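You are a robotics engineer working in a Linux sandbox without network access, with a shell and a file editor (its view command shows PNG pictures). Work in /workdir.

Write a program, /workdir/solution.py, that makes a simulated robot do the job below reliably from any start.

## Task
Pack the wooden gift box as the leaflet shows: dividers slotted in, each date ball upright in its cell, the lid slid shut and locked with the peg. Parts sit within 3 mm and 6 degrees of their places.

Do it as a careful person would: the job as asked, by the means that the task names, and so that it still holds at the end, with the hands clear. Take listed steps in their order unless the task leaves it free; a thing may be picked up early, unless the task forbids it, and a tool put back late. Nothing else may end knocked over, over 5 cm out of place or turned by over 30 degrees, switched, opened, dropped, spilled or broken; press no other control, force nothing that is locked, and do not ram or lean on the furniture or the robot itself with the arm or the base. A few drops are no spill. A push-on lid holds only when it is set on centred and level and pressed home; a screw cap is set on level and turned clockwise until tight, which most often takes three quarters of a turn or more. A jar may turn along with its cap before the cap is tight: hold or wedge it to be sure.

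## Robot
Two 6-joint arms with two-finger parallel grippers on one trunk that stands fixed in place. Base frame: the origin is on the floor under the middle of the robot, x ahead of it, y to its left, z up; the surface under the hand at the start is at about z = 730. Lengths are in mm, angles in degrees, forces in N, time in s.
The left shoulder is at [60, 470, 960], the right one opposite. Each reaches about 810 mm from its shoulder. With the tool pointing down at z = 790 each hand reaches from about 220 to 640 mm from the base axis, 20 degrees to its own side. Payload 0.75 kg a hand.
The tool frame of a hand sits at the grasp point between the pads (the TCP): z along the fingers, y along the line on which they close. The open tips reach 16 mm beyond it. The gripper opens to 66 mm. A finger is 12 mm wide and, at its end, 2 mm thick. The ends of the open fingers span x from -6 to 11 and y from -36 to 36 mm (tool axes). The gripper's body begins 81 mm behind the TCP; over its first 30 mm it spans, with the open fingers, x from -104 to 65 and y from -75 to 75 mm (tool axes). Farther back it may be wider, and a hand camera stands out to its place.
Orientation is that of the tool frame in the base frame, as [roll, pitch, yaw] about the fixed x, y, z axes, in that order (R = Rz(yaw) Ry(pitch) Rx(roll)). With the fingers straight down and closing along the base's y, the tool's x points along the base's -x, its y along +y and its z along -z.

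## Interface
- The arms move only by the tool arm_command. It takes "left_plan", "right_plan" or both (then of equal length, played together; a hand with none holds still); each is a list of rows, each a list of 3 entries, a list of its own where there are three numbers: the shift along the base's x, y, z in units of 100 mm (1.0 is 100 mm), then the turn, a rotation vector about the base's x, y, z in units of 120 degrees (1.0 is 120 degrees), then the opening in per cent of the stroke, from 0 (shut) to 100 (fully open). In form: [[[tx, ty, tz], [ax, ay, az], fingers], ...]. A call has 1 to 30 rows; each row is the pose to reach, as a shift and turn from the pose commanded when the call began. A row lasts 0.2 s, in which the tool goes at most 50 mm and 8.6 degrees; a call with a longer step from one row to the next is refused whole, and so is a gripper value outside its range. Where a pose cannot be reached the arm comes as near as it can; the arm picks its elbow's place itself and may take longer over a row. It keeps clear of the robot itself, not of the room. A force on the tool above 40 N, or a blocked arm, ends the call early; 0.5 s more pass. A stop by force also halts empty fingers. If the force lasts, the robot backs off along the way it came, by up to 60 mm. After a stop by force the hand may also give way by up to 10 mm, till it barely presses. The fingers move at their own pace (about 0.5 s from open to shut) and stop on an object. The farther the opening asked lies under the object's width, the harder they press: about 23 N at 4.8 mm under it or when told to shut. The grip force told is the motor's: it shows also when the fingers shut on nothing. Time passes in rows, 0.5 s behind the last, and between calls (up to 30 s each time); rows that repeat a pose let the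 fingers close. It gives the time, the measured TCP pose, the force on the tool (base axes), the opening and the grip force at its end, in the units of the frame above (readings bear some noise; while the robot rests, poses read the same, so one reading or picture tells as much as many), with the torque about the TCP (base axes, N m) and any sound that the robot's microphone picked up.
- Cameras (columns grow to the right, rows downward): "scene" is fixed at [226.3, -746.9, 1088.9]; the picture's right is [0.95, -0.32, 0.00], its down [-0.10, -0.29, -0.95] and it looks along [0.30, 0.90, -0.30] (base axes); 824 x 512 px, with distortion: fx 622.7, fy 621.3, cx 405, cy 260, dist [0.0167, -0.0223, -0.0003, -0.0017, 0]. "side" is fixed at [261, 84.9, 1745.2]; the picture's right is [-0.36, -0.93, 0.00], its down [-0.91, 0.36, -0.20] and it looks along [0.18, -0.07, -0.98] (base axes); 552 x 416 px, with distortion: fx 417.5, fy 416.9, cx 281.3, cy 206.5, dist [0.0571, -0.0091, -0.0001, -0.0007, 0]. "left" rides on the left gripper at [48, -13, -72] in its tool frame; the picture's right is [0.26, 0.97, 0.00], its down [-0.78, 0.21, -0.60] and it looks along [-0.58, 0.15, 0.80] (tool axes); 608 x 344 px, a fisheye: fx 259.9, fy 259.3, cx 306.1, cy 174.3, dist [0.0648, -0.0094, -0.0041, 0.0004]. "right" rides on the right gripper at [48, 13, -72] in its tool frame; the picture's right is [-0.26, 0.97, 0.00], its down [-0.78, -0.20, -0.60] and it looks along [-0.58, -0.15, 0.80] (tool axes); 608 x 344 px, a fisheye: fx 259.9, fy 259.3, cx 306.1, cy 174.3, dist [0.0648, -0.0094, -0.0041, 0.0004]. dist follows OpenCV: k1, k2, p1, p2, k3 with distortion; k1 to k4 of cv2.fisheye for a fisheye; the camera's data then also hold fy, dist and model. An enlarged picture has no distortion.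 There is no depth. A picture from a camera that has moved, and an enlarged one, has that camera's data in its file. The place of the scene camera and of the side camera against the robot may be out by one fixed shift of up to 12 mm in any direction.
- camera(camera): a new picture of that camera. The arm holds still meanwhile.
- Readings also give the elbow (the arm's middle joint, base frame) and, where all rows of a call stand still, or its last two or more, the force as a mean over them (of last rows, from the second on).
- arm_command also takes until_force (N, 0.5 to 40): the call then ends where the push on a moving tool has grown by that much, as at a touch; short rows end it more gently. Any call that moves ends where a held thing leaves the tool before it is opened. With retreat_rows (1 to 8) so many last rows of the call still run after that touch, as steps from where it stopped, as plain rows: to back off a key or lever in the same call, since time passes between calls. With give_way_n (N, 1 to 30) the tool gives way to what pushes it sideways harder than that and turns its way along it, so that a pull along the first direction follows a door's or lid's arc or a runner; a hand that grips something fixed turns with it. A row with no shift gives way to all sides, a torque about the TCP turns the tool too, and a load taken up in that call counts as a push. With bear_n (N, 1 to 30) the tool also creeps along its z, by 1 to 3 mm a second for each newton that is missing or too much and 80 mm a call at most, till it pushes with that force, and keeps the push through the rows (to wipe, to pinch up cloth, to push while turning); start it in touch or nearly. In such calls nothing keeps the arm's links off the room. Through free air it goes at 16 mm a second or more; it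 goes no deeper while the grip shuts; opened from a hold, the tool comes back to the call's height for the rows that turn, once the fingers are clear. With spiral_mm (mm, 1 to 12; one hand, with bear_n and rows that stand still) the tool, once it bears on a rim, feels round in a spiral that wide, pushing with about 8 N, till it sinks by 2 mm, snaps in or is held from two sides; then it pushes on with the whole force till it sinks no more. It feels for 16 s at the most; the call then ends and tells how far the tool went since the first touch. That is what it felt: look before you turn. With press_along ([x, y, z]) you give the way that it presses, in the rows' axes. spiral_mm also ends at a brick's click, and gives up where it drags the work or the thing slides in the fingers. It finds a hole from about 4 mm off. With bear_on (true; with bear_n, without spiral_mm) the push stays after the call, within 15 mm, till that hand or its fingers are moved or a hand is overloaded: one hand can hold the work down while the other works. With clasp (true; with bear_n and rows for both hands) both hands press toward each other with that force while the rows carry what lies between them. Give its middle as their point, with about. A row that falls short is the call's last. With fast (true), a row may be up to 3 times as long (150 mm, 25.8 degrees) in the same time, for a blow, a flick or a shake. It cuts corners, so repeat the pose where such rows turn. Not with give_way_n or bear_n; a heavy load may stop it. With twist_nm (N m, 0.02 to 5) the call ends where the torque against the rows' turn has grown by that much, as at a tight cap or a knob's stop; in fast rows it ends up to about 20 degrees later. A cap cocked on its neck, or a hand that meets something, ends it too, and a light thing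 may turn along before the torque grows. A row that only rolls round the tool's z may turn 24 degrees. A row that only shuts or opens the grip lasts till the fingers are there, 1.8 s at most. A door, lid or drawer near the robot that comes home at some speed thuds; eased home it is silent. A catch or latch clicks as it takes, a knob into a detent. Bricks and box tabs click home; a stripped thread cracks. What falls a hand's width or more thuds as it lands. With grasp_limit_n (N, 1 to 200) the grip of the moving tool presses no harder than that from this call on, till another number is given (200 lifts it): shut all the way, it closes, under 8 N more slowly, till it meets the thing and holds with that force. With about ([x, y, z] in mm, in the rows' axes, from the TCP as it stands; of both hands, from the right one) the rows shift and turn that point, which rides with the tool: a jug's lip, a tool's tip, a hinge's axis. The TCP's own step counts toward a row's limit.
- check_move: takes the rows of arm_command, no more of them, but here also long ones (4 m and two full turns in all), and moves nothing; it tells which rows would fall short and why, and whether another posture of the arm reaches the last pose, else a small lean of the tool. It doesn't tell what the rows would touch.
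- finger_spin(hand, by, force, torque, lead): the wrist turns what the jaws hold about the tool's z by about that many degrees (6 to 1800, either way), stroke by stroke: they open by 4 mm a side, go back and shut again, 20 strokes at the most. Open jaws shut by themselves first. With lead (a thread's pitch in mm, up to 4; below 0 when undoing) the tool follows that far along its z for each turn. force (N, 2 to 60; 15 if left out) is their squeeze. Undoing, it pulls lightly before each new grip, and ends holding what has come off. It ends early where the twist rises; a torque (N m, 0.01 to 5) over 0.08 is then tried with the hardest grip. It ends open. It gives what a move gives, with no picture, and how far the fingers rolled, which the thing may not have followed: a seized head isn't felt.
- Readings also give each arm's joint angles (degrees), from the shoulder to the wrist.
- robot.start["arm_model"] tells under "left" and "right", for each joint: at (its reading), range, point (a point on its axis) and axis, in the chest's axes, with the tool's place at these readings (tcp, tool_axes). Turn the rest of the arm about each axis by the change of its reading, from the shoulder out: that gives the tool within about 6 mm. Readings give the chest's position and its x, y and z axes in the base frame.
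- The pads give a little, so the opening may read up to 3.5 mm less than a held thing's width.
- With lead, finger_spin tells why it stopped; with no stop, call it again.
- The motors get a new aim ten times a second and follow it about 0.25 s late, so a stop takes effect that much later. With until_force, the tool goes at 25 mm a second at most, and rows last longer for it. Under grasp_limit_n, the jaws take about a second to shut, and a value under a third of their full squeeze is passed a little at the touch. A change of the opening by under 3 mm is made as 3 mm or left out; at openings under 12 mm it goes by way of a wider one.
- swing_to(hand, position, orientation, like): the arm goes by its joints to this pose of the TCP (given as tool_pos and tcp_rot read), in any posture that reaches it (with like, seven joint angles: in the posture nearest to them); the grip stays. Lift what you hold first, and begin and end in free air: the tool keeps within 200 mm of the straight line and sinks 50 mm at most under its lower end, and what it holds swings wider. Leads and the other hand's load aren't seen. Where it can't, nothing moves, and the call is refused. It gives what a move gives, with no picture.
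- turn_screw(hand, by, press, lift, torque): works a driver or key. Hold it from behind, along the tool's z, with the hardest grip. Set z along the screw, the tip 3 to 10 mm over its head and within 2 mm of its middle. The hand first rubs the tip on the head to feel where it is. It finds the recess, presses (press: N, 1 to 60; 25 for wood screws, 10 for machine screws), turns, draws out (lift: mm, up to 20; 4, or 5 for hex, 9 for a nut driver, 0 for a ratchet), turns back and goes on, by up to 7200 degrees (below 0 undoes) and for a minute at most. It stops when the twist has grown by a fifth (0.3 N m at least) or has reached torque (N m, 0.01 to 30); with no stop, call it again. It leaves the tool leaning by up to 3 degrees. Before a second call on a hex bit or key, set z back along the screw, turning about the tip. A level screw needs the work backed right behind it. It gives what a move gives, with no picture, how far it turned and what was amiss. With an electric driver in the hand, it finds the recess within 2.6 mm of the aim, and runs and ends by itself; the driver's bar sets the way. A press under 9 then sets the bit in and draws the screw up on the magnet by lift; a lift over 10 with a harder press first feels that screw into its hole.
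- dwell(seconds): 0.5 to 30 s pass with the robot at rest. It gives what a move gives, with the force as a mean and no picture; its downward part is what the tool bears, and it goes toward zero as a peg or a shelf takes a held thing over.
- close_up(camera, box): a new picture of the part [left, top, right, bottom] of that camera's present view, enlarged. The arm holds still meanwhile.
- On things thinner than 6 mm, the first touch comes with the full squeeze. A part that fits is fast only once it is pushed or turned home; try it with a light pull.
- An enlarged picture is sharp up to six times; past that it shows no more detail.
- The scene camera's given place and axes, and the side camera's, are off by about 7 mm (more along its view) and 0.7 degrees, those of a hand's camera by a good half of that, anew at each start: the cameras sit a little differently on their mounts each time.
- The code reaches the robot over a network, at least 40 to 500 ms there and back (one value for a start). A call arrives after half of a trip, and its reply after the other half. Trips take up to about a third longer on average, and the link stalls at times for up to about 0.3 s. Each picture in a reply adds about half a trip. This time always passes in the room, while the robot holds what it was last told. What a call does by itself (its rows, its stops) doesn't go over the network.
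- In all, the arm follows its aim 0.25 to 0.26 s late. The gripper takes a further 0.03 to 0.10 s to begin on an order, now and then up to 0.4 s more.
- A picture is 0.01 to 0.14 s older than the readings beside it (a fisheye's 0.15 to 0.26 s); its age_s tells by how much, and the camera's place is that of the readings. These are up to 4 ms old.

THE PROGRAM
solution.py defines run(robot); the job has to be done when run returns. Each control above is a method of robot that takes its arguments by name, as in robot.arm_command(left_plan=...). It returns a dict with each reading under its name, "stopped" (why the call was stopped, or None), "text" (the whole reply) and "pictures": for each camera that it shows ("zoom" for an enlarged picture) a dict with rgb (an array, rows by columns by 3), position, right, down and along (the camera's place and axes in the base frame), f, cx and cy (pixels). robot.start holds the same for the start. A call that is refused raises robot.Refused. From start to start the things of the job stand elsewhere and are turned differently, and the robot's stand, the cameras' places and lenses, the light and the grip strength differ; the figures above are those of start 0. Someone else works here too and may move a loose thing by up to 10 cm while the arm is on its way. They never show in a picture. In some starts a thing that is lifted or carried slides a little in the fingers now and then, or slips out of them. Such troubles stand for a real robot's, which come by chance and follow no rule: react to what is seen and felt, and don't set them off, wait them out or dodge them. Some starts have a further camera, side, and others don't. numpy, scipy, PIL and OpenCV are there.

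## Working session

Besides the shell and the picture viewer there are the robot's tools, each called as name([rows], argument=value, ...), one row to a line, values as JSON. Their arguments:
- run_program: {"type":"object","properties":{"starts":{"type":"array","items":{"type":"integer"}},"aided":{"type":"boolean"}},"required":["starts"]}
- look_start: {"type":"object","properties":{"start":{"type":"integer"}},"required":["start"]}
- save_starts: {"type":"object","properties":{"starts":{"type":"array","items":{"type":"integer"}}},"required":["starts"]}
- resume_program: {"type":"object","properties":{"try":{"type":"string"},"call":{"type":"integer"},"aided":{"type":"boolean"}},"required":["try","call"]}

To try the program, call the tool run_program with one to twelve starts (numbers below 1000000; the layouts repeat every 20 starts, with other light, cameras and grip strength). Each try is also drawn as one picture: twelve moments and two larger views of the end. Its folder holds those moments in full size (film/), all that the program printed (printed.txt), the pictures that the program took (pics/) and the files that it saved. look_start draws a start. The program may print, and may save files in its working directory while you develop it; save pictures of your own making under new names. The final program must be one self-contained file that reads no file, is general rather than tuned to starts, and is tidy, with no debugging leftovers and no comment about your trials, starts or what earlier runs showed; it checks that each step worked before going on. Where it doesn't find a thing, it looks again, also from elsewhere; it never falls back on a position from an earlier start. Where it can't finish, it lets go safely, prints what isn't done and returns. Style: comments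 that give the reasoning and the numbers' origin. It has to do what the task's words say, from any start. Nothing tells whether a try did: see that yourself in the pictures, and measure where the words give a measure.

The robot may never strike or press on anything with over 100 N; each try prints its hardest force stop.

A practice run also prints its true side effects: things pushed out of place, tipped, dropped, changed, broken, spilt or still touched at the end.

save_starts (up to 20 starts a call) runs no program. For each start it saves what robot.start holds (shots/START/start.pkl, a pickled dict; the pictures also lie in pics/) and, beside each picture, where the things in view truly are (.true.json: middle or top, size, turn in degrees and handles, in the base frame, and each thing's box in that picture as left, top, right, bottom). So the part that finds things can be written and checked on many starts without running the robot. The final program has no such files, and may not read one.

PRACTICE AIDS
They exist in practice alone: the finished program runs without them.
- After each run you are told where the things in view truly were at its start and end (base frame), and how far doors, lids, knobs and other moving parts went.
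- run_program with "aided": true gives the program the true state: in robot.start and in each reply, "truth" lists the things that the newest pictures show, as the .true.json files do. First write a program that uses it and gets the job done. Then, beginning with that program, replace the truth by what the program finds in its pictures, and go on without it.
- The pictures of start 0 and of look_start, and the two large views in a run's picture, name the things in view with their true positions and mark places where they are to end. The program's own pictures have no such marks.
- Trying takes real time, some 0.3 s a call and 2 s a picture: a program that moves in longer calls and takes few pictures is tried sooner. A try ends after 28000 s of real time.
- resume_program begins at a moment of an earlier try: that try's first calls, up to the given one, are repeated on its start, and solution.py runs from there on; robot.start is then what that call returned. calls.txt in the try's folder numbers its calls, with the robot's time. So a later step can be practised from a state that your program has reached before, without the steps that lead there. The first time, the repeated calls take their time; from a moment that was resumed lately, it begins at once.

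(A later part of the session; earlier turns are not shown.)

View /workdir/pics/m.png

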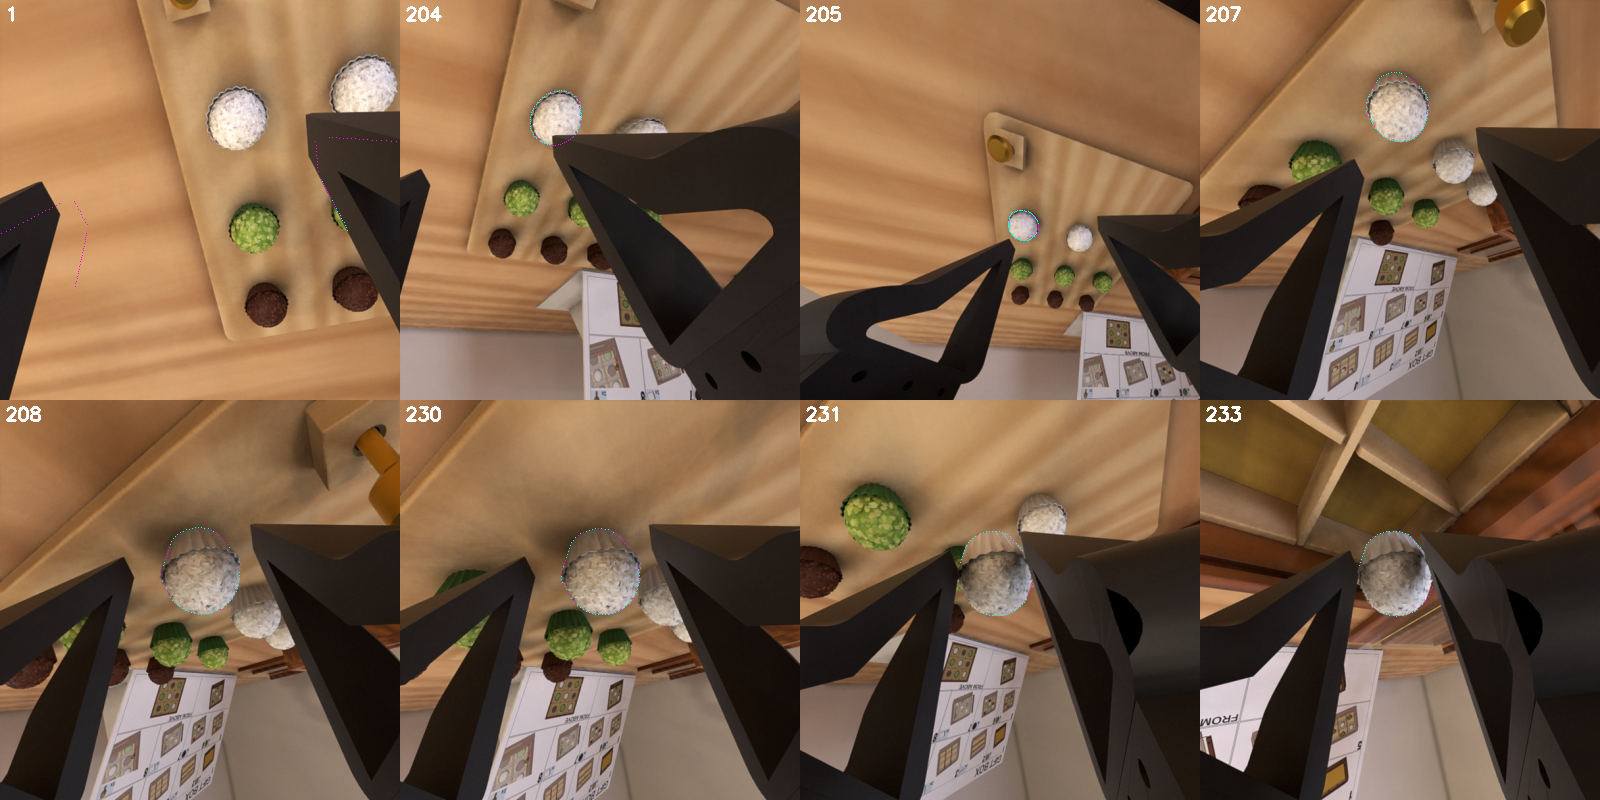

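```bash
cd /workdir && wc -l src/*.py && cat src/d_arm.py
```

```text
   100 src/a_base.py
   338 src/b_view.py
   161 src/c_shapes.py
   274 src/d_arm.py
   170 src/e_find.py
   953 src/f_job.py
    10 src/z_run.py
  2006 total


# ---------------------------------------------------------------- the arms

DOWN = turn(y=180)  # the tool with its fingers straight down, closing along y
STROKE = 66.0
TIPS = np.array([4.0, 0.0, 16.0])  # the point midway between the fingertips, in the tool's frame
JOINTS = [0, 1, 3, 4, 5, 6]  # the third of the seven readings belongs to no joint


def aim(x, y, z, yaw=0.0, tilt=0.0, roll=0.0):
    """A tool pose: the camera looks along yaw, and tilt swings the fingertips that way."""
    return shift(x, y, z) @ turn(z=yaw) @ turn(y=-tilt) @ turn(x=roll) @ DOWN


def grasp(x, y, z, yaw=0.0, tilt=0.0, roll=0.0, depth=0.0):
    """As aim, but x, y, z is to lie between the pads, depth mm behind the fingertips."""
    return aim(x, y, z, yaw, tilt, roll) @ shift(z=depth) @ shift(*-TIPS)


class Chain:
    """An arm's kinematics, from the model that the robot gives."""

    def __init__(self, start, side):
        model = start["arm_model"][side]
        chest = shift(*start["chest position"])
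        self.rest = np.array(model["at"])[JOINTS]
        self.range = np.array(model["range"])[JOINTS]
        self.points = put(chest, model["point"])[JOINTS]
        self.axes = unit(np.array(model["axis"])[JOINTS])
        self.tool = chest @ shift(*model["tcp"])
        self.tool[:3, :3] = Rotation.from_matrix(np.array(model["tool_axes"]).T).as_matrix()

    def forward(self, angles):
        """The tool's pose and its Jacobian (mm and degrees for each degree of a joint)."""
        pose, axes, points = np.eye(4), [], []
        for axis, point, angle in zip(self.axes, self.points, angles - self.rest):
            axes.append(pose[:3, :3] @ axis)
            points.append(put(pose, point))
            pose = pose @ shift(*point) @ turn(*(axis * angle)) @ shift(*-point)
        pose = pose @ self.tool
        return pose, np.c_[np.radians(np.cross(axes, pose[:3, 3] - np.array(points))), axes].T

    def inverse(self, goal, angles):
        """Joint angles for the pose, by damped Newton steps from a guess; None if out of reach."""
        angles = np.array(angles, float)
        for _ in range(40):
            pose, jacobian = self.forward(angles)
            error = gap(goal, pose)
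            if np.abs(error).max() < 1e-3:
                return angles
            change = np.linalg.solve(jacobian.T @ jacobian + 1e-4 * np.eye(6), jacobian.T @ error)
            angles += change * min(1, 12 / np.abs(change).max())
        return None


class Arm:
    """One arm, steered joint by joint.

    Two faults of the joints are made up for. Their readings are off by some degrees: offset, found
    from pictures of the box. And each stops short of its command by a lag that depends on the way
    it came: bias and play, learnt from every free move.
    """

    def __init__(self, robot, side):
        self.robot, self.side = robot, side
        self.sign = 1 if side == "left" else -1
        self.chain = Chain(robot.start, side)
        self.offset = np.zeros(6)
        # First guesses, from the lag of moving each joint to and fro: half its dead band, and
        # that band's middle, which is off where the arm's weight makes shoulder and elbow sag.
        self.play = np.array([0.11, 0.8, 0.35, 0.2, 0.15, 0.15])
        self.bias = np.array([0, -1.1, -0.45, 0, 0, 0])
        self.asked = STROKE  # the opening that goes with every row
        self.load = self.held = self.source = None  # what it holds, its pose in the hand, whence
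        self.slipped = False
        self.read(robot.start)
        self.command = self.pose
        self.whole = View(robot.start["pictures"][side])
        self.eye = inv(self.pose) @ self.whole.pose  # the camera's pose on the hand

    @property
    def pose(self):
        """The tool's true pose, as far as the offsets are known."""
        return self.chain.forward(self.angles + self.offset)[0]

    def read(self, reply):
        self.reply = reply
        told = shift(*reply[self.side + "_tool_pos"])
        told[:3, :3] = Rotation.from_euler("xyz", reply[self.side + "_tcp_rot"], degrees=True).as_matrix()
        # The pose is told more finely than the joint angles are.
        coarse = np.array(reply[self.side + "_joint angles"])[JOINTS]
        fine = self.chain.inverse(told, coarse)
        self.angles = coarse if fine is None else fine
        self.opening = reply[self.side + "_opening"]

    def solve(self, goal, guess=None):
        """Joint readings that put the tool at goal; None if that leaves no room for the lag."""
        guess = self.angles if guess is None else guess
        angles = self.chain.inverse(goal, guess + self.offset)
        if angles is None:
            return None
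        angles = angles - self.offset
        low, high = self.chain.range.T
        within = (angles > low + 3).all() and (angles < high - 2).all()
        # A nearly straight elbow (under 15 degrees) answers small moves with large swings.
        return angles if within and angles[2] > 15 else None

    def reaches(self, goal):
        """Whether the arm gets there with 12 mm to spare, both farther out and nearer in."""
        spare = 12 * unit(goal[:3, 3] - self.chain.points[1])
        # The wrist, 200 mm behind the tool, never gets 600 mm from the shoulder: a quick first test.
        if norm(put(goal, (0, 0, -200)) - self.chain.points[1]) > 600:
            return False
        # A nearly straight wrist (under 20 degrees) has to spin the forearm for small moves.
        postures = (self.solve(shift(*by) @ goal) for by in (spare, -spare))
        return all(angles is not None and angles[4] > 20 for angles in postures)

    def swing(self, goal):
        """Go to a pose given outright, in the start's posture; after that the command is known."""
        angles = Rotation.from_matrix(goal[:3, :3]).as_euler("xyz", degrees=True)
        posture = self.robot.start[self.side + "_joint angles"]
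        self.read(self.robot.swing_to(hand=self.side, position=goal[:3, 3].tolist(),
                                      orientation=angles.tolist(), like=posture))
        self.command = goal

    def send(self, poses, **options):
        """Command the poses, one a row; steps near a row's limit (50 mm, 8.6 degrees) are split."""
        poses = [part for step in zip([self.command] + poses, poses) for part in line(*step, 45, 8)]
        for first in range(0, len(poses), 30):
            batch = poses[first:first + 30]
            gaps = [gap(pose, self.command) for pose in batch]
            rows = [[(g[:3] / 100).tolist(), (g[3:] / 120).tolist(), 100 * self.asked / STROKE]
                    for g in gaps]
            self.read(self.robot.arm_command(**{self.side + "_plan": rows}, **options))
            self.command = batch[-1]
            # A row that falls short ends the call as well, but only the reply's text tells so.
            why = self.reply["stopped"] or ("out of reach" if "out of reach" in self.reply["text"] else "")
            # The thinnest load, a divider, reads 1.7 mm or more.
            if self.load and (self.opening < 0.8 or "left the tool" in why):
                why, self.load, self.slipped = f"the {self.load.name} has slipped out", None, True
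            if why:
                # Good enough to get clear by; the next swing makes the command known again.
                self.command = self.chain.forward(self.angles + self.bias)[0]
                raise Trouble(f"the {self.side} arm was stopped: {why}")

    def follow(self, path, free=True):
        """Run through rows of joint angles, each joint's command led by its lag.

        free says that the tool touches nothing, so that what it misses by is the joints' doing.
        """
        rows, lead, last = [], np.zeros(6), self.angles
        for angles in path:
            # Moves under a quarter of an encoder step (0.09 degrees) aren't worth setting off.
            moving = np.abs(angles - last) > 0.02
            lead = np.where(moving, np.sign(angles - last), lead)
            last = np.where(moving, angles, last)
            rows.append(angles + self.bias + lead * self.play)
        # Once the arm has caught up, the command goes back to mid-band, where it doesn't creep.
        before, pulled = self.angles, rows[-1]
        rows += [pulled, pulled, path[-1] + self.bias]
        self.send([self.chain.forward(row)[0] for row in rows])
        if free:
            # A joint that ran shows its lag; one that stuck only shows that its lag is larger.
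            miss = pulled - self.angles - self.bias - lead * self.play
            ran = lead * (self.angles - before) > 0.1
            miss = np.clip(miss * (ran | (miss * lead > 0)) * np.abs(lead), -0.6, 0.6)
            # Friction varies from move to move, so only a part of each miss is learnt.
            self.bias += 0.45 * miss
            self.play = np.clip(self.play + 0.15 * miss * lead, 0.08, 1.5)

    def move(self, *goals, pace=30.0, free=True):
        """Go along straight lines through the goals, pace mm or 5 degrees a row at most."""
        path = [self.angles]
        for start, goal in zip((self.pose,) + goals, goals):
            for pose in line(start, goal, pace, 5):
                angles = self.solve(pose, path[-1])
                if angles is None:
                    raise Trouble(f"the {self.side} arm doesn't reach {goal[:3, 3].round()}")
                # No joint may turn much faster than the tool, or the row would fall short.
                rows = 1 + int(np.abs(angles - path[-1]).max() / 8)
                path += list(np.linspace(path[-1], angles, rows + 1)[1:])
        self.follow(path[1:], free)

    def settle(self, goal, within=0.5, height=1.0, tries=5):
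        """Trim the pose till it is that near to goal, sideways and in height.

        Shoulder and elbow move in jerks of about 1 mm. While the height is right they stay put
        and the wrist trims the place, at the cost of a few tenths of a degree of lean.
        """
        for _ in range(tries):
            pose, jacobian = self.chain.forward(self.angles + self.offset)
            error = gap(goal, pose)
            # Half a degree of heading shifts the end of a divider or lid by most of a mm.
            if norm(error[:2]) < within and abs(error[2]) < height and abs(error[5]) < 0.5 * within:
                return
            weights = np.array([1, 1, 0.3, 0.5, 0.5, 2])
            joints = [0, 3, 4, 5]
            trim = np.zeros(6)
            trim[joints] = np.linalg.lstsq(jacobian[:, joints] * weights[:, None], error * weights, None)[0]
            left = error - jacobian @ trim
            if abs(left[2]) < height and norm(left[3:]) < 0.8 and norm(trim) < 3:
                self.follow([self.angles + trim])
            else:
                self.move(goal)

    def grip(self, opening, **options):
        """Open or shut the fingers; three rows are as long as their whole stroke takes."""
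        self.asked = opening
        self.send([self.command] * 3, **options)

    def release(self, opening):
        self.load = None
        self.grip(opening)

    def carry(self, *goals, **options):
        """Move so that the load, not the tool, goes through the goals."""
        self.move(*(goal @ inv(self.held) for goal in goals), **options)

    def rise(self, by):
        self.move(shift(z=by) @ self.pose, pace=15)

    def look(self, at=None, size=344):
        """A picture from the hand camera, or size pixels square of it round a point, enlarged."""
        camera = self.pose @ self.eye
        if at is None:
            view = View(self.robot.camera(camera=self.side)["pictures"][self.side])
        else:
            corner = np.clip(self.whole.pixels(put(inv(camera), at)) - size / 2, 0,
                             (self.whole.width - size, self.whole.height - size)).astype(int)
            part = corner.tolist() + (corner + size).tolist()
            view = View(self.robot.close_up(camera=self.side, box=part)["pictures"]["zoom"])
        view.pose = camera
        view.hands = [(hand_shape(self.opening), self.pose)]
        return view

    def peer(self, size=344):
        """An enlarged picture of what is between the fingers and round them."""
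        return self.look(put(self.pose, TIPS), size)

    def calibrate_eye(self):
        """Find the camera's true place on the hand from the outline of the open fingers."""
        view = self.look(put(self.pose, (0, 0, 12)), 240)  # the part that holds both tips
        view.blind[:] = 0
        # A hand camera sits about 4 mm and 0.4 degrees off its given place.
        fit = view.fit(FingerOutline(self.opening), self.pose, slack(3, 4, 0.3, 0.3))
        if fit.share > 0.65:
            self.eye = inv(fit.pose) @ view.pose
        return fit.share > 0.65


def calibrate_joints(arms, sightings, place):
    """Set the joint offsets under which all sightings show one thing standing level on the table.

    A sighting holds the arm, its joint readings, and the fitted pose in the tool's frame with its
    standard errors. place is a guess of the thing's pose; the better one is returned.
    """
    def misfit(values):
        thing = place @ shift(*values[:2]) @ turn(z=values[2])
        offsets = values[3:].reshape(-1, 6)
        # The offsets are known to turn the tool by some degrees yet shift it only by some mm, so
        # they sit mostly in the wrist. The joints' play adds 0.7 mm and 0.2 degrees to a sighting.
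        rows = [(offsets / [1.5, 1, 1, 4, 4, 4]).ravel()]
        for arm, angles, seen, spread in sightings:
            tool = arm.chain.forward(angles + offsets[arms.index(arm)])[0]
            rows.append(gap(tool @ seen, thing) / (spread + slack(0.7, 0.7, 0.2, 0.2)))
            rows.append(gap(tool, arm.chain.forward(angles)[0])[:3] / 30)
        return np.concatenate(rows)

    first = np.concatenate([np.zeros(3)] + [arm.offset for arm in arms])
    values = least_squares(misfit, first, loss="soft_l1", ftol=1e-3).x
    for arm, offset in zip(arms, values[3:].reshape(-1, 6)):
        arm.offset = offset
    return place @ shift(*values[:2]) @ turn(z=values[2])
```

```bash
cd /workdir && cat src/a_base.py src/b_view.py
```

```text
"""Pack the gift box as its leaflet shows: dividers, date balls, lid and peg.

The parts fit more finely than the arms move: a divider has 0.5 mm of play, while the joint readings
put a fingertip some mm and degrees off. So nothing is placed by the readings alone. The edges of a
model of each thing are fitted to the hand cameras' pictures, the held part and the box in the same
picture, and the arm is steered by the difference.

The box is first drawn to where both arms reach all of it. The left arm then slots in the dividers
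and the lid, the right arm sets the balls and the peg, and the idle hand lends its camera. Every
step ends with a look that checks it. Trouble of any kind ends a step: the hands get clear, the box
is found anew, and the step goes on from what is then seen and held.

Lengths are in mm and angles in degrees. Poses are 4 x 4 matrices, in the base frame unless another
is named. The things' sizes and colours are measured in enlarged hand camera pictures.
"""
import itertools
from functools import partial

import cv2
import numpy as np
from scipy.ndimage import gaussian_filter1d
from scipy.optimize import least_squares
from scipy.spatial.transform import Rotation

inv = np.linalg.inv
norm = np.linalg.norm


class Trouble(Exception):
    """A step can't go on as planned."""


# ---------------------------------------------------------------- poses

def shift(x=0.0, y=0.0, z=0.0):
    pose = np.eye(4)
    pose[:3, 3] = x, y, z
    return pose


def turn(x=0.0, y=0.0, z=0.0):
    """The pose that turns by the rotation vector (x, y, z)."""
    pose = np.eye(4)
    pose[:3, :3] = cv2.Rodrigues(np.radians([x, y, z]))[0]
    return pose


def step_pose(six):
    """The pose of a shift and a rotation vector."""
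    return shift(*six[:3]) @ turn(*six[3:])


def rotvec(pose):
    return Rotation.from_matrix(pose[:3, :3]).as_rotvec(degrees=True)


def gap(goal, now):
    """Shift and turn, in the axes of the frame that both are given in, that take now to goal."""
    return np.r_[goal[:3, 3] - now[:3, 3], rotvec(goal[:3, :3] @ now[:3, :3].T)]


def moved(pose, six):
    """The inverse of gap: pose shifted, and turned about its own origin, in its parent's axes."""
    new = turn(*six[3:]) @ pose
    new[:3, 3] = pose[:3, 3] + six[:3]
    return new


def line(start, goal, pace, turning):
    """Poses along the straight way to goal, at most pace mm and turning degrees apart."""
    six = gap(goal, start)
    count = int(np.ceil(max(1, norm(six[:3]) / pace, norm(six[3:]) / turning)))
    return [moved(start, six * k / count) for k in range(1, count + 1)]


def put(pose, points):
    """Points that are given in a pose's frame, in its parent's."""
    return np.asarray(points, float) @ pose[:3, :3].T + pose[:3, 3]


def heading(pose):
    return np.degrees(np.arctan2(pose[1, 0], pose[0, 0]))


def lean(pose):
    return np.degrees(np.arccos(np.clip(pose[2, 2], -1, 1)))


def upright(pose, z=None):
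    """The level pose with the same place and heading, at height z if that is given."""
    return shift(pose[0, 3], pose[1, 3], pose[2, 3] if z is None else z) @ turn(z=heading(pose))


def slack(side, height=0.1, tip=0.1, spin=0.1):
    """How far an expected pose may be off: standard errors along and about its own three axes."""
    return np.array([side, side, height, tip, tip, spin])


def unit(vectors):
    return vectors / np.maximum(norm(vectors, axis=-1, keepdims=True), 1e-9)


# ---------------------------------------------------------------- pictures

class View:
    """A picture with its lens. pose is the camera's place as the robot reads it."""

    def __init__(self, picture):
        self.rgb = picture["rgb"]
        self.height, self.width = self.rgb.shape[:2]
        self.focal = np.array([picture["f"], picture.get("fy", picture["f"])])
        self.fisheye = picture.get("model") == "fisheye"
        # A fisheye's centre counts from the corner of the first pixel, not from its middle.
        self.centre = np.array([picture["cx"], picture["cy"]]) - 0.5 * self.fisheye
        self.dist = np.asarray(picture.get("dist", np.zeros(5)), float)
        self.pose = shift(*picture["position"])
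        axes = np.array([picture["right"], picture["down"], picture["along"]]).T
        self.pose[:3, :3] = Rotation.from_matrix(axes).as_matrix()
        smooth = cv2.GaussianBlur(self.rgb.astype(np.float32), (0, 0), 0.6)  # against the grain
        self.colour = smooth + 8  # the 8 keeps the noise of dark pixels out of the ratios
        # All wood has 1.6 times as much red as blue, or more. What is broad, dark and grey instead
        # is the robot or a corner of the fisheye.
        smooth = cv2.GaussianBlur(smooth, (0, 0), 1.2)
        grey = (smooth[..., 0] < 1.25 * smooth[..., 2] + 4) & (smooth.max(2) < 90)
        grey = cv2.morphologyEx(grey.astype(np.uint8), cv2.MORPH_OPEN, np.ones((7, 7), np.uint8))
        self.blind = cv2.dilate(grey, np.ones((7, 7), np.uint8))
        self.hands = []  # (shape, pose) of the fingers that may stand in the way

    def pixels(self, points):
        """Where points, given in the camera's frame, fall in the picture (OpenCV's lens models).

        The polynomials are cut off well outside the picture, where they would fold back into it.
        """
        k = self.dist
        if self.fisheye:
            radius = np.maximum(np.hypot(points[..., 0], points[..., 1]), 1e-9)
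            angle = np.arctan2(radius, points[..., 2])
            a2 = np.minimum(angle, 1.5) ** 2
            bent = angle * (1 + a2 * (k[0] + a2 * (k[1] + a2 * (k[2] + a2 * k[3]))))
            return points[..., :2] * (bent / radius)[..., None] * self.focal + self.centre
        x, y = np.moveaxis(points[..., :2] / np.maximum(points[..., 2:], 1e-3), -1, 0)
        r2 = np.minimum(x * x + y * y, 2.0)
        gain = 1 + r2 * (k[0] + r2 * k[1])
        flat = np.stack([x * gain + 2 * k[2] * x * y + k[3] * (r2 + 2 * x * x),
                         y * gain + 2 * k[3] * x * y + k[2] * (r2 + 2 * y * y)], -1)
        return flat * self.focal + self.centre

    def rays(self, pixels):
        """Unit rays in the camera's frame through the pixels."""
        pixels = np.asarray(pixels, float)
        flat = (pixels - self.centre) / self.focal
        for _ in range(8):
            if self.fisheye:
                angle = norm(flat, axis=-1, keepdims=True)
                rays = np.concatenate([flat * np.sinc(angle / np.pi), np.cos(angle)], -1)
            else:
                rays = unit(np.concatenate([flat, np.ones_like(flat[..., :1])], -1))
            flat = flat + (pixels - self.pixels(rays)) / self.focal
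        return rays

    def sample(self, image, pixels):
        """Bilinear look-up at an (n, m, 2) array of pixels."""
        return cv2.remap(image, pixels.astype(np.float32), None, cv2.INTER_LINEAR,
                         borderMode=cv2.BORDER_REPLICATE)

    def usable(self, pixels):
        """Which pixels lie in the picture and not on the robot."""
        col, row = np.moveaxis(np.rint(np.clip(pixels, -9, 1e4)).astype(int), -1, 0)
        inside = (col > 1) & (row > 1) & (col < self.width - 2) & (row < self.height - 2)
        return inside & (self.blind[row * inside, col * inside] == 0)

    def map(self, z, middle, half, step=1.0):
        """The picture laid on the level plane at z: colours, usable cells, and the cells' places."""
        ticks = np.arange(-half, half + 0.1, step)
        places = np.stack(np.meshgrid(middle[0] + ticks, middle[1] + ticks, [z], indexing="ij"), -1)[:, :, 0]
        pixels = self.pixels(put(inv(self.pose), places))
        return self.sample(self.colour, pixels), self.usable(pixels), places

    def middle(self, z):
        """Where the camera's axis meets the level plane at z."""
        return self.pose[:3, 3] + self.pose[:3, 2] * (z - self.pose[2, 3]) / self.pose[2, 2]

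    def fit(self, shape, prior, doubt, others=(), enough=0.75):
        """The Fit of a shape near prior, whose standard errors in its own axes are doubt.

        others holds (shape, pose) of the things that may stand before or behind it.
        """
        back = inv(self.pose)
        others = [(other, back @ place) for other, place in list(others) + self.hands]
        fit = fit_shape(self, shape, back @ prior, doubt, others, enough)
        fit.pose = self.pose @ fit.pose
        return fit

    def locate(self, shape, guess, doubt, others=(), wider=3.0):
        """The pose of a thing that should be near guess. A poor fit is tried again more widely."""
        fit = self.fit(shape, guess, doubt, others)
        # A fit that has caught on a neighbouring edge still finds a bit more than the least share.
        if fit.share < shape.least + 0.22:
            wide = self.fit(shape, guess, np.multiply(wider, doubt), others)
            if wide.share > fit.share + 0.1 and wide.count > fit.count:
                fit = wide
        if not shape.shown_by(fit):
            raise Trouble(f"the {shape.name} isn't seen where it should be")
        return fit.pose


# Rough RGB of the materials; only their ratios count. ANY stands for a look that isn't known.
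# PALE is birch that faces up inside the box, where it gets more light than the sides do.
WALNUT, BIRCH, PALE, FELT, TABLE, GOLD, BRASS, COCONUT, PISTACHIO, COCOA, ANY = range(11)
COLOURS = np.log(np.array([(92, 48, 32), (150, 114, 74), (225, 175, 118), (160, 122, 45), (165, 112, 72),
                           (190, 145, 55), (125, 82, 20), (185, 167, 150), (100, 108, 48),
                           (60, 34, 24), (1, 1, 1)]) + 8.0)
# Shading moves all three channels alike by about 0.2; grain and tint move each by about 0.06.
SCATTER = inv(0.2 ** 2 * np.ones((3, 3)) + 0.06 ** 2 * np.eye(3))


class Shape:
    """A thing as blocks (x range, y range, z range, material) in its own frame, before a ground.

    It counts as seen where the share least of its expected edge points is found, and fewest of them.
    """

    def __init__(self, name, blocks, ground=TABLE, spacing=3.0, least=0.5, fewest=30):
        self.name, self.least, self.fewest = name, least, fewest
        spans = np.sort(np.array([block[:3] for block in blocks], float), axis=2)
        self.low, self.high = spans[..., 0], spans[..., 1]
        self.material = np.array([block[3] for block in blocks] + [ground])
        points, along = [], []
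        for span, material in zip(spans, self.material):
            for axis in range(3 if material != ANY else 0):
                count = int(np.ceil(np.ptp(span[axis]) / spacing))
                ticks = span[axis, 0] + np.ptp(span[axis]) * (np.arange(count) + 0.5) / count
                ranges = [ticks if other == axis else span[other] for other in range(3)]
                points += list(itertools.product(*ranges))
                along += [np.eye(3)[axis]] * (4 * count)
        self.points, self.along = np.array(points), np.array(along)

    def shown_by(self, fit):
        return fit.share >= self.least and fit.count >= self.fewest

    def cast(self, eye, rays):
        """The material that each ray from eye meets first, and how far off (own frame)."""
        rays = np.where(np.abs(rays) < 1e-9, 1e-9, rays).astype(np.float32)
        enter, leave = 0.0, np.inf
        for axis in range(3):
            a = (self.low[:, axis] - eye[axis]).astype(np.float32) / rays[:, axis, None]
            b = (self.high[:, axis] - eye[axis]).astype(np.float32) / rays[:, axis, None]
            enter, leave = np.maximum(enter, np.minimum(a, b)), np.minimum(leave, np.maximum(a, b))
        reach = np.c_[np.where(enter < leave, enter, np.inf), np.full(len(rays), 1e5)]
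        return self.material[reach.argmin(1)], reach.min(1)

    def edges(self, view, pose, others=()):
        """Points of the edges that part two materials in the view.

        Gives the points, their pixels, the normals there and the colour step along each normal.
        others holds (shape, pose) of things around; all poses are in the camera's frame.
        """
        keep = view.usable(view.pixels(put(pose, self.points)))
        points, along = self.points[keep], self.along[keep]
        eye = inv(pose)[:3, 3]
        rays, distance = unit(points - eye), norm(points - eye, axis=1)
        across = unit(np.cross(rays, along))
        # Rays just beside an edge, and 1.5 pixels off, tell what is seen on its two sides.
        beside = np.vstack([unit(rays + across * k / view.focal[0]) for k in (0.3, -0.3, 1.5, -1.5)])
        material, reach = self.cast(eye, beside)
        for shape, place in others:
            link = inv(place) @ pose
            theirs, their_reach = shape.cast(inv(place)[:3, 3], beside @ link[:3, :3].T)
            material = np.where(their_reach < reach, theirs, material)
            reach = np.minimum(reach, their_reach)
        plus, minus, far_plus, far_minus = material.reshape(4, -1)
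        keep = (plus != minus) & (plus == far_plus) & (minus == far_minus)
        keep &= (plus != ANY) & (minus != ANY) & (reach.reshape(4, -1)[:2].min(0) > distance - 2)
        keep &= np.abs((rays * along).sum(1)) < 0.97  # an edge seen end-on has no clear direction
        points, along, across = points[keep], along[keep], across[keep]
        pixels = view.pixels(put(pose, points))
        normals = unit(view.pixels(put(pose, points + 0.1 * along)) - pixels)[:, ::-1] * (1, -1)
        aside = view.pixels(put(pose, points + 0.1 * across)) - pixels
        normals *= np.sign((normals * aside).sum(1))[:, None]
        return points, pixels, normals, COLOURS[plus[keep]] - COLOURS[minus[keep]]


class Round(Shape):
    """A turned thing of one material: convex parts, each given as (height, radius) circles.

    Each outline is sampled at 70 points; it has only a place to be found, for which 9 will do.
    """

    def __init__(self, name, parts, material, ground=BIRCH, least=0.5):
        blocks = [((-r, r), (-r, r), (part[0][0], part[-1][0]), ANY)
                  for part in parts for r in [max(radius for _, radius in part)]]
        super().__init__(name, blocks, ground, least=least, fewest=9)
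        self.own, self.ground = material, ground
        angles = np.radians(np.arange(0, 360, 4))
        self.parts = [np.array([(r * np.cos(a), r * np.sin(a), z) for z, r in part for a in angles])
                      for part in parts]

    def edges(self, view, pose, others=()):
        """As for blocks, but the edges are the outline, which changes with the view."""
        rims, outlines = [], []
        for part in self.parts:
            flat = put(pose, part)
            flat = flat[:, :2] / np.maximum(flat[:, 2:], 1)
            corners = part[cv2.convexHull(flat.astype(np.float32), returnPoints=False)[:, 0]]
            corners = np.vstack([corners, corners[:1]])
            outline = view.pixels(put(pose, corners))
            run = np.r_[0, np.cumsum(norm(np.diff(outline, axis=0), axis=1))]
            ticks = np.linspace(0, run[-1], 70, endpoint=False)
            rims.append(np.array([np.interp(ticks, run, c) for c in corners.T]).T)
            outlines.append(outline.astype(np.float32))
        points = np.vstack(rims)
        pixels = view.pixels(put(pose, points)).reshape(len(rims), -1, 2)
        normals = unit(np.roll(pixels, -1, 1) - np.roll(pixels, 1, 1))[..., ::-1] * (1, -1)
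        pixels, normals = pixels.reshape(-1, 2), normals.reshape(-1, 2)
        beyond = pixels + 1.5 * normals
        keep = view.usable(pixels)
        for outline in outlines:
            keep &= np.array([cv2.pointPolygonTest(outline, tuple(p), False) < 0 for p in beyond.tolist()])
        behind, reach = np.full(len(points), self.ground), np.full(len(points), 1e5)
        for shape, place in others:
            theirs, their_reach = shape.cast(inv(place)[:3, 3], view.rays(beyond) @ place[:3, :3])
            behind, reach = np.where(their_reach < reach, theirs, behind), np.minimum(reach, their_reach)
        keep &= (behind != ANY) & (reach > norm(put(pose, points), axis=1) - 2)
        return points[keep], pixels[keep], normals[keep], COLOURS[behind[keep]] - COLOURS[self.own]


def edge_profiles(view, pixels, normals, steps, reach):
    """How well the colour step at each half pixel along each normal matches the expected one."""
    ticks = np.arange(-2 * reach - 2, 2 * reach + 3) / 2
    lines = pixels[:, None] + normals[:, None] * ticks[:, None]
    tangents = (normals[:, ::-1] * (1, -1))[:, None]
    colour = sum(view.sample(view.colour, lines + k * tangents) for k in (-1.2, 0, 1.2)) / 3
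    # Ratios are the same under any exposure or tint. A logarithm would draw a blurred edge toward
    # its dark side, so the short profiles that place an edge are divided by their mean instead.
    colour = colour / colour.mean(1, keepdims=True) if reach < 5 else np.log(colour)
    weights = steps @ SCATTER
    level = np.einsum("nmc,nc->nm", colour, weights / (weights * steps).sum(1, keepdims=True))
    return (level[:, 4:] - level[:, :-4]) * view.usable(lines[:, 2:-2])


def pixel_slopes(view, pose, points, pixels, normals):
    """Pixels that each edge point moves along its normal for a mm or degree of the pose."""
    return np.array([((view.pixels(put(pose @ step_pose(0.01 * e), points)) - pixels)
                      * normals).sum(1) / 0.01 for e in np.eye(6)]).T


class Fit:
    """A fitted pose; share: the part of the expected edges found; spread: its standard errors."""

    def __init__(self, pose, share=0.0, count=0, spread=np.full(6, np.inf)):
        self.pose, self.share, self.count, self.spread = pose, share, count, spread


def better(*fits):
    """The fit that finds the most edges while missing the fewest."""
    return max(fits, key=lambda fit: fit.count * fit.share)


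def search_pose(view, shape, pose, doubt, others, rng):
    """Cross-entropy search for the pose that lays the most edges on matching colour steps.

    Each round tries 700 poses and narrows in on the best 45. The steps are blurred as much as the
    tries are still spread, so that a near miss scores too.
    """
    points, pixels, normals, steps = shape.edges(view, pose, others)
    if len(points) < 12:  # two for each of the six unknowns
        return pose
    pick = rng.permutation(len(points))[:400]
    points, pixels, normals, steps = points[pick], pixels[pick], normals[pick], steps[pick]
    slopes = pixel_slopes(view, pose, points, pixels, normals)
    reach = int(np.clip(3 * np.median(norm(slopes * doubt, axis=1)), 5, 70))
    # Wood grain makes steps of up to 0.08 of an edge's; no single strong edge may outvote the rest.
    match = np.tanh(2.5 * np.maximum(edge_profiles(view, pixels, normals, steps, reach) - 0.08, 0))
    match[:, [0, -1]] = 0
    mean, root = np.zeros(6), np.diag(doubt)
    for _ in range(14):
        blur = np.clip(0.35 * np.median(norm(slopes @ root, axis=1)), 0.5, 8)
        soft = gaussian_filter1d(match, 2 * blur, axis=1, mode="constant") * np.sqrt(blur)
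        tries = mean + rng.standard_normal((700, 6)) @ root.T
        index = np.clip(np.rint(2 * (tries @ slopes.T + reach)).astype(int), 0, 4 * reach)
        score = soft[np.arange(len(points)), index].mean(1) - 0.002 * ((tries / doubt) ** 2).sum(1)
        best = tries[np.argsort(-score)[:45]]
        spread = 0.75 * np.cov(best.T) + 0.25 * root @ root.T
        mean, root = best.mean(0), np.linalg.cholesky(spread + 1e-12 * np.eye(6))
    return pose @ step_pose(mean)


def edge_offsets(view, pixels, normals, steps, reach):
    """Sub-pixel offset of the matching step near each edge point, and whether there is one.

    The top of a parabola through the nearest peak gives the offset. In shade an edge keeps only
    a fifth of its contrast, so peaks from 0.14 on count.
    """
    match = edge_profiles(view, pixels, normals, steps, reach)
    ticks = np.arange(-2 * reach, 2 * reach + 1) / 2
    peak = (match * np.exp(-(ticks / reach) ** 2))[:, 1:-1].argmax(1) + 1
    rows = np.arange(len(match))
    for _ in range(2):
        peak = np.clip(peak + np.sign(match[rows, peak + 1] - match[rows, peak]).clip(0)
                       - np.sign(match[rows, peak - 1] - match[rows, peak]).clip(0),
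                       1, len(ticks) - 2).astype(int)
    left, top, right = (match[rows, peak + k] for k in (-1, 0, 1))
    fine = 0.25 * (left - right) / np.minimum(left - 2 * top + right, -1e-6)
    return ticks[peak] + np.clip(fine, -0.5, 0.5), (top > 0.14) & (top >= np.maximum(left, right))


def polish_pose(view, shape, pose, prior, doubt, others):
    """Robust least squares on the sub-pixel edges, held loosely to the prior pose."""
    for reach in (4, 3, 2):
        points, pixels, normals, steps = shape.edges(view, pose, others)
        if len(points) < 12:
            return Fit(pose)
        offsets, found = edge_offsets(view, pixels, normals, steps, reach)
        slopes = pixel_slopes(view, pose, points, pixels, normals)
        link = inv(pose) @ prior
        back, six = np.r_[link[:3, 3], rotvec(link)], np.zeros(6)
        for _ in range(6):
            # Neighbouring edge points err alike, so each counts as if it were good to 1 pixel.
            weights = found / (1 + ((offsets - slopes @ six) / (0.25 * reach)) ** 2)
            normal = slopes.T @ (slopes * weights[:, None]) + np.diag(doubt ** -2.0)
            six = np.linalg.solve(normal, slopes.T @ (weights * offsets) + back / doubt ** 2)
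        pose = pose @ step_pose(six)
    good = found & (np.abs(offsets - slopes @ six) < 1.0)
    return Fit(pose, good.mean(), int(good.sum()), np.sqrt(np.diag(inv(normal))))


def fit_shape(view, shape, prior, doubt, others=(), enough=0.7):
    """Search, then polish, with new random tries until enough of the edges are found."""
    doubt = np.array(doubt, float)
    best = Fit(prior)
    for seed in range(4):
        rng = np.random.default_rng(seed)
        pose = search_pose(view, shape, prior, doubt, others, rng)
        pose = search_pose(view, shape, pose, 0.35 * doubt, others, rng)
        best = better(best, polish_pose(view, shape, pose, prior, doubt, others))
        if best.share >= enough:
            break
    return best
```

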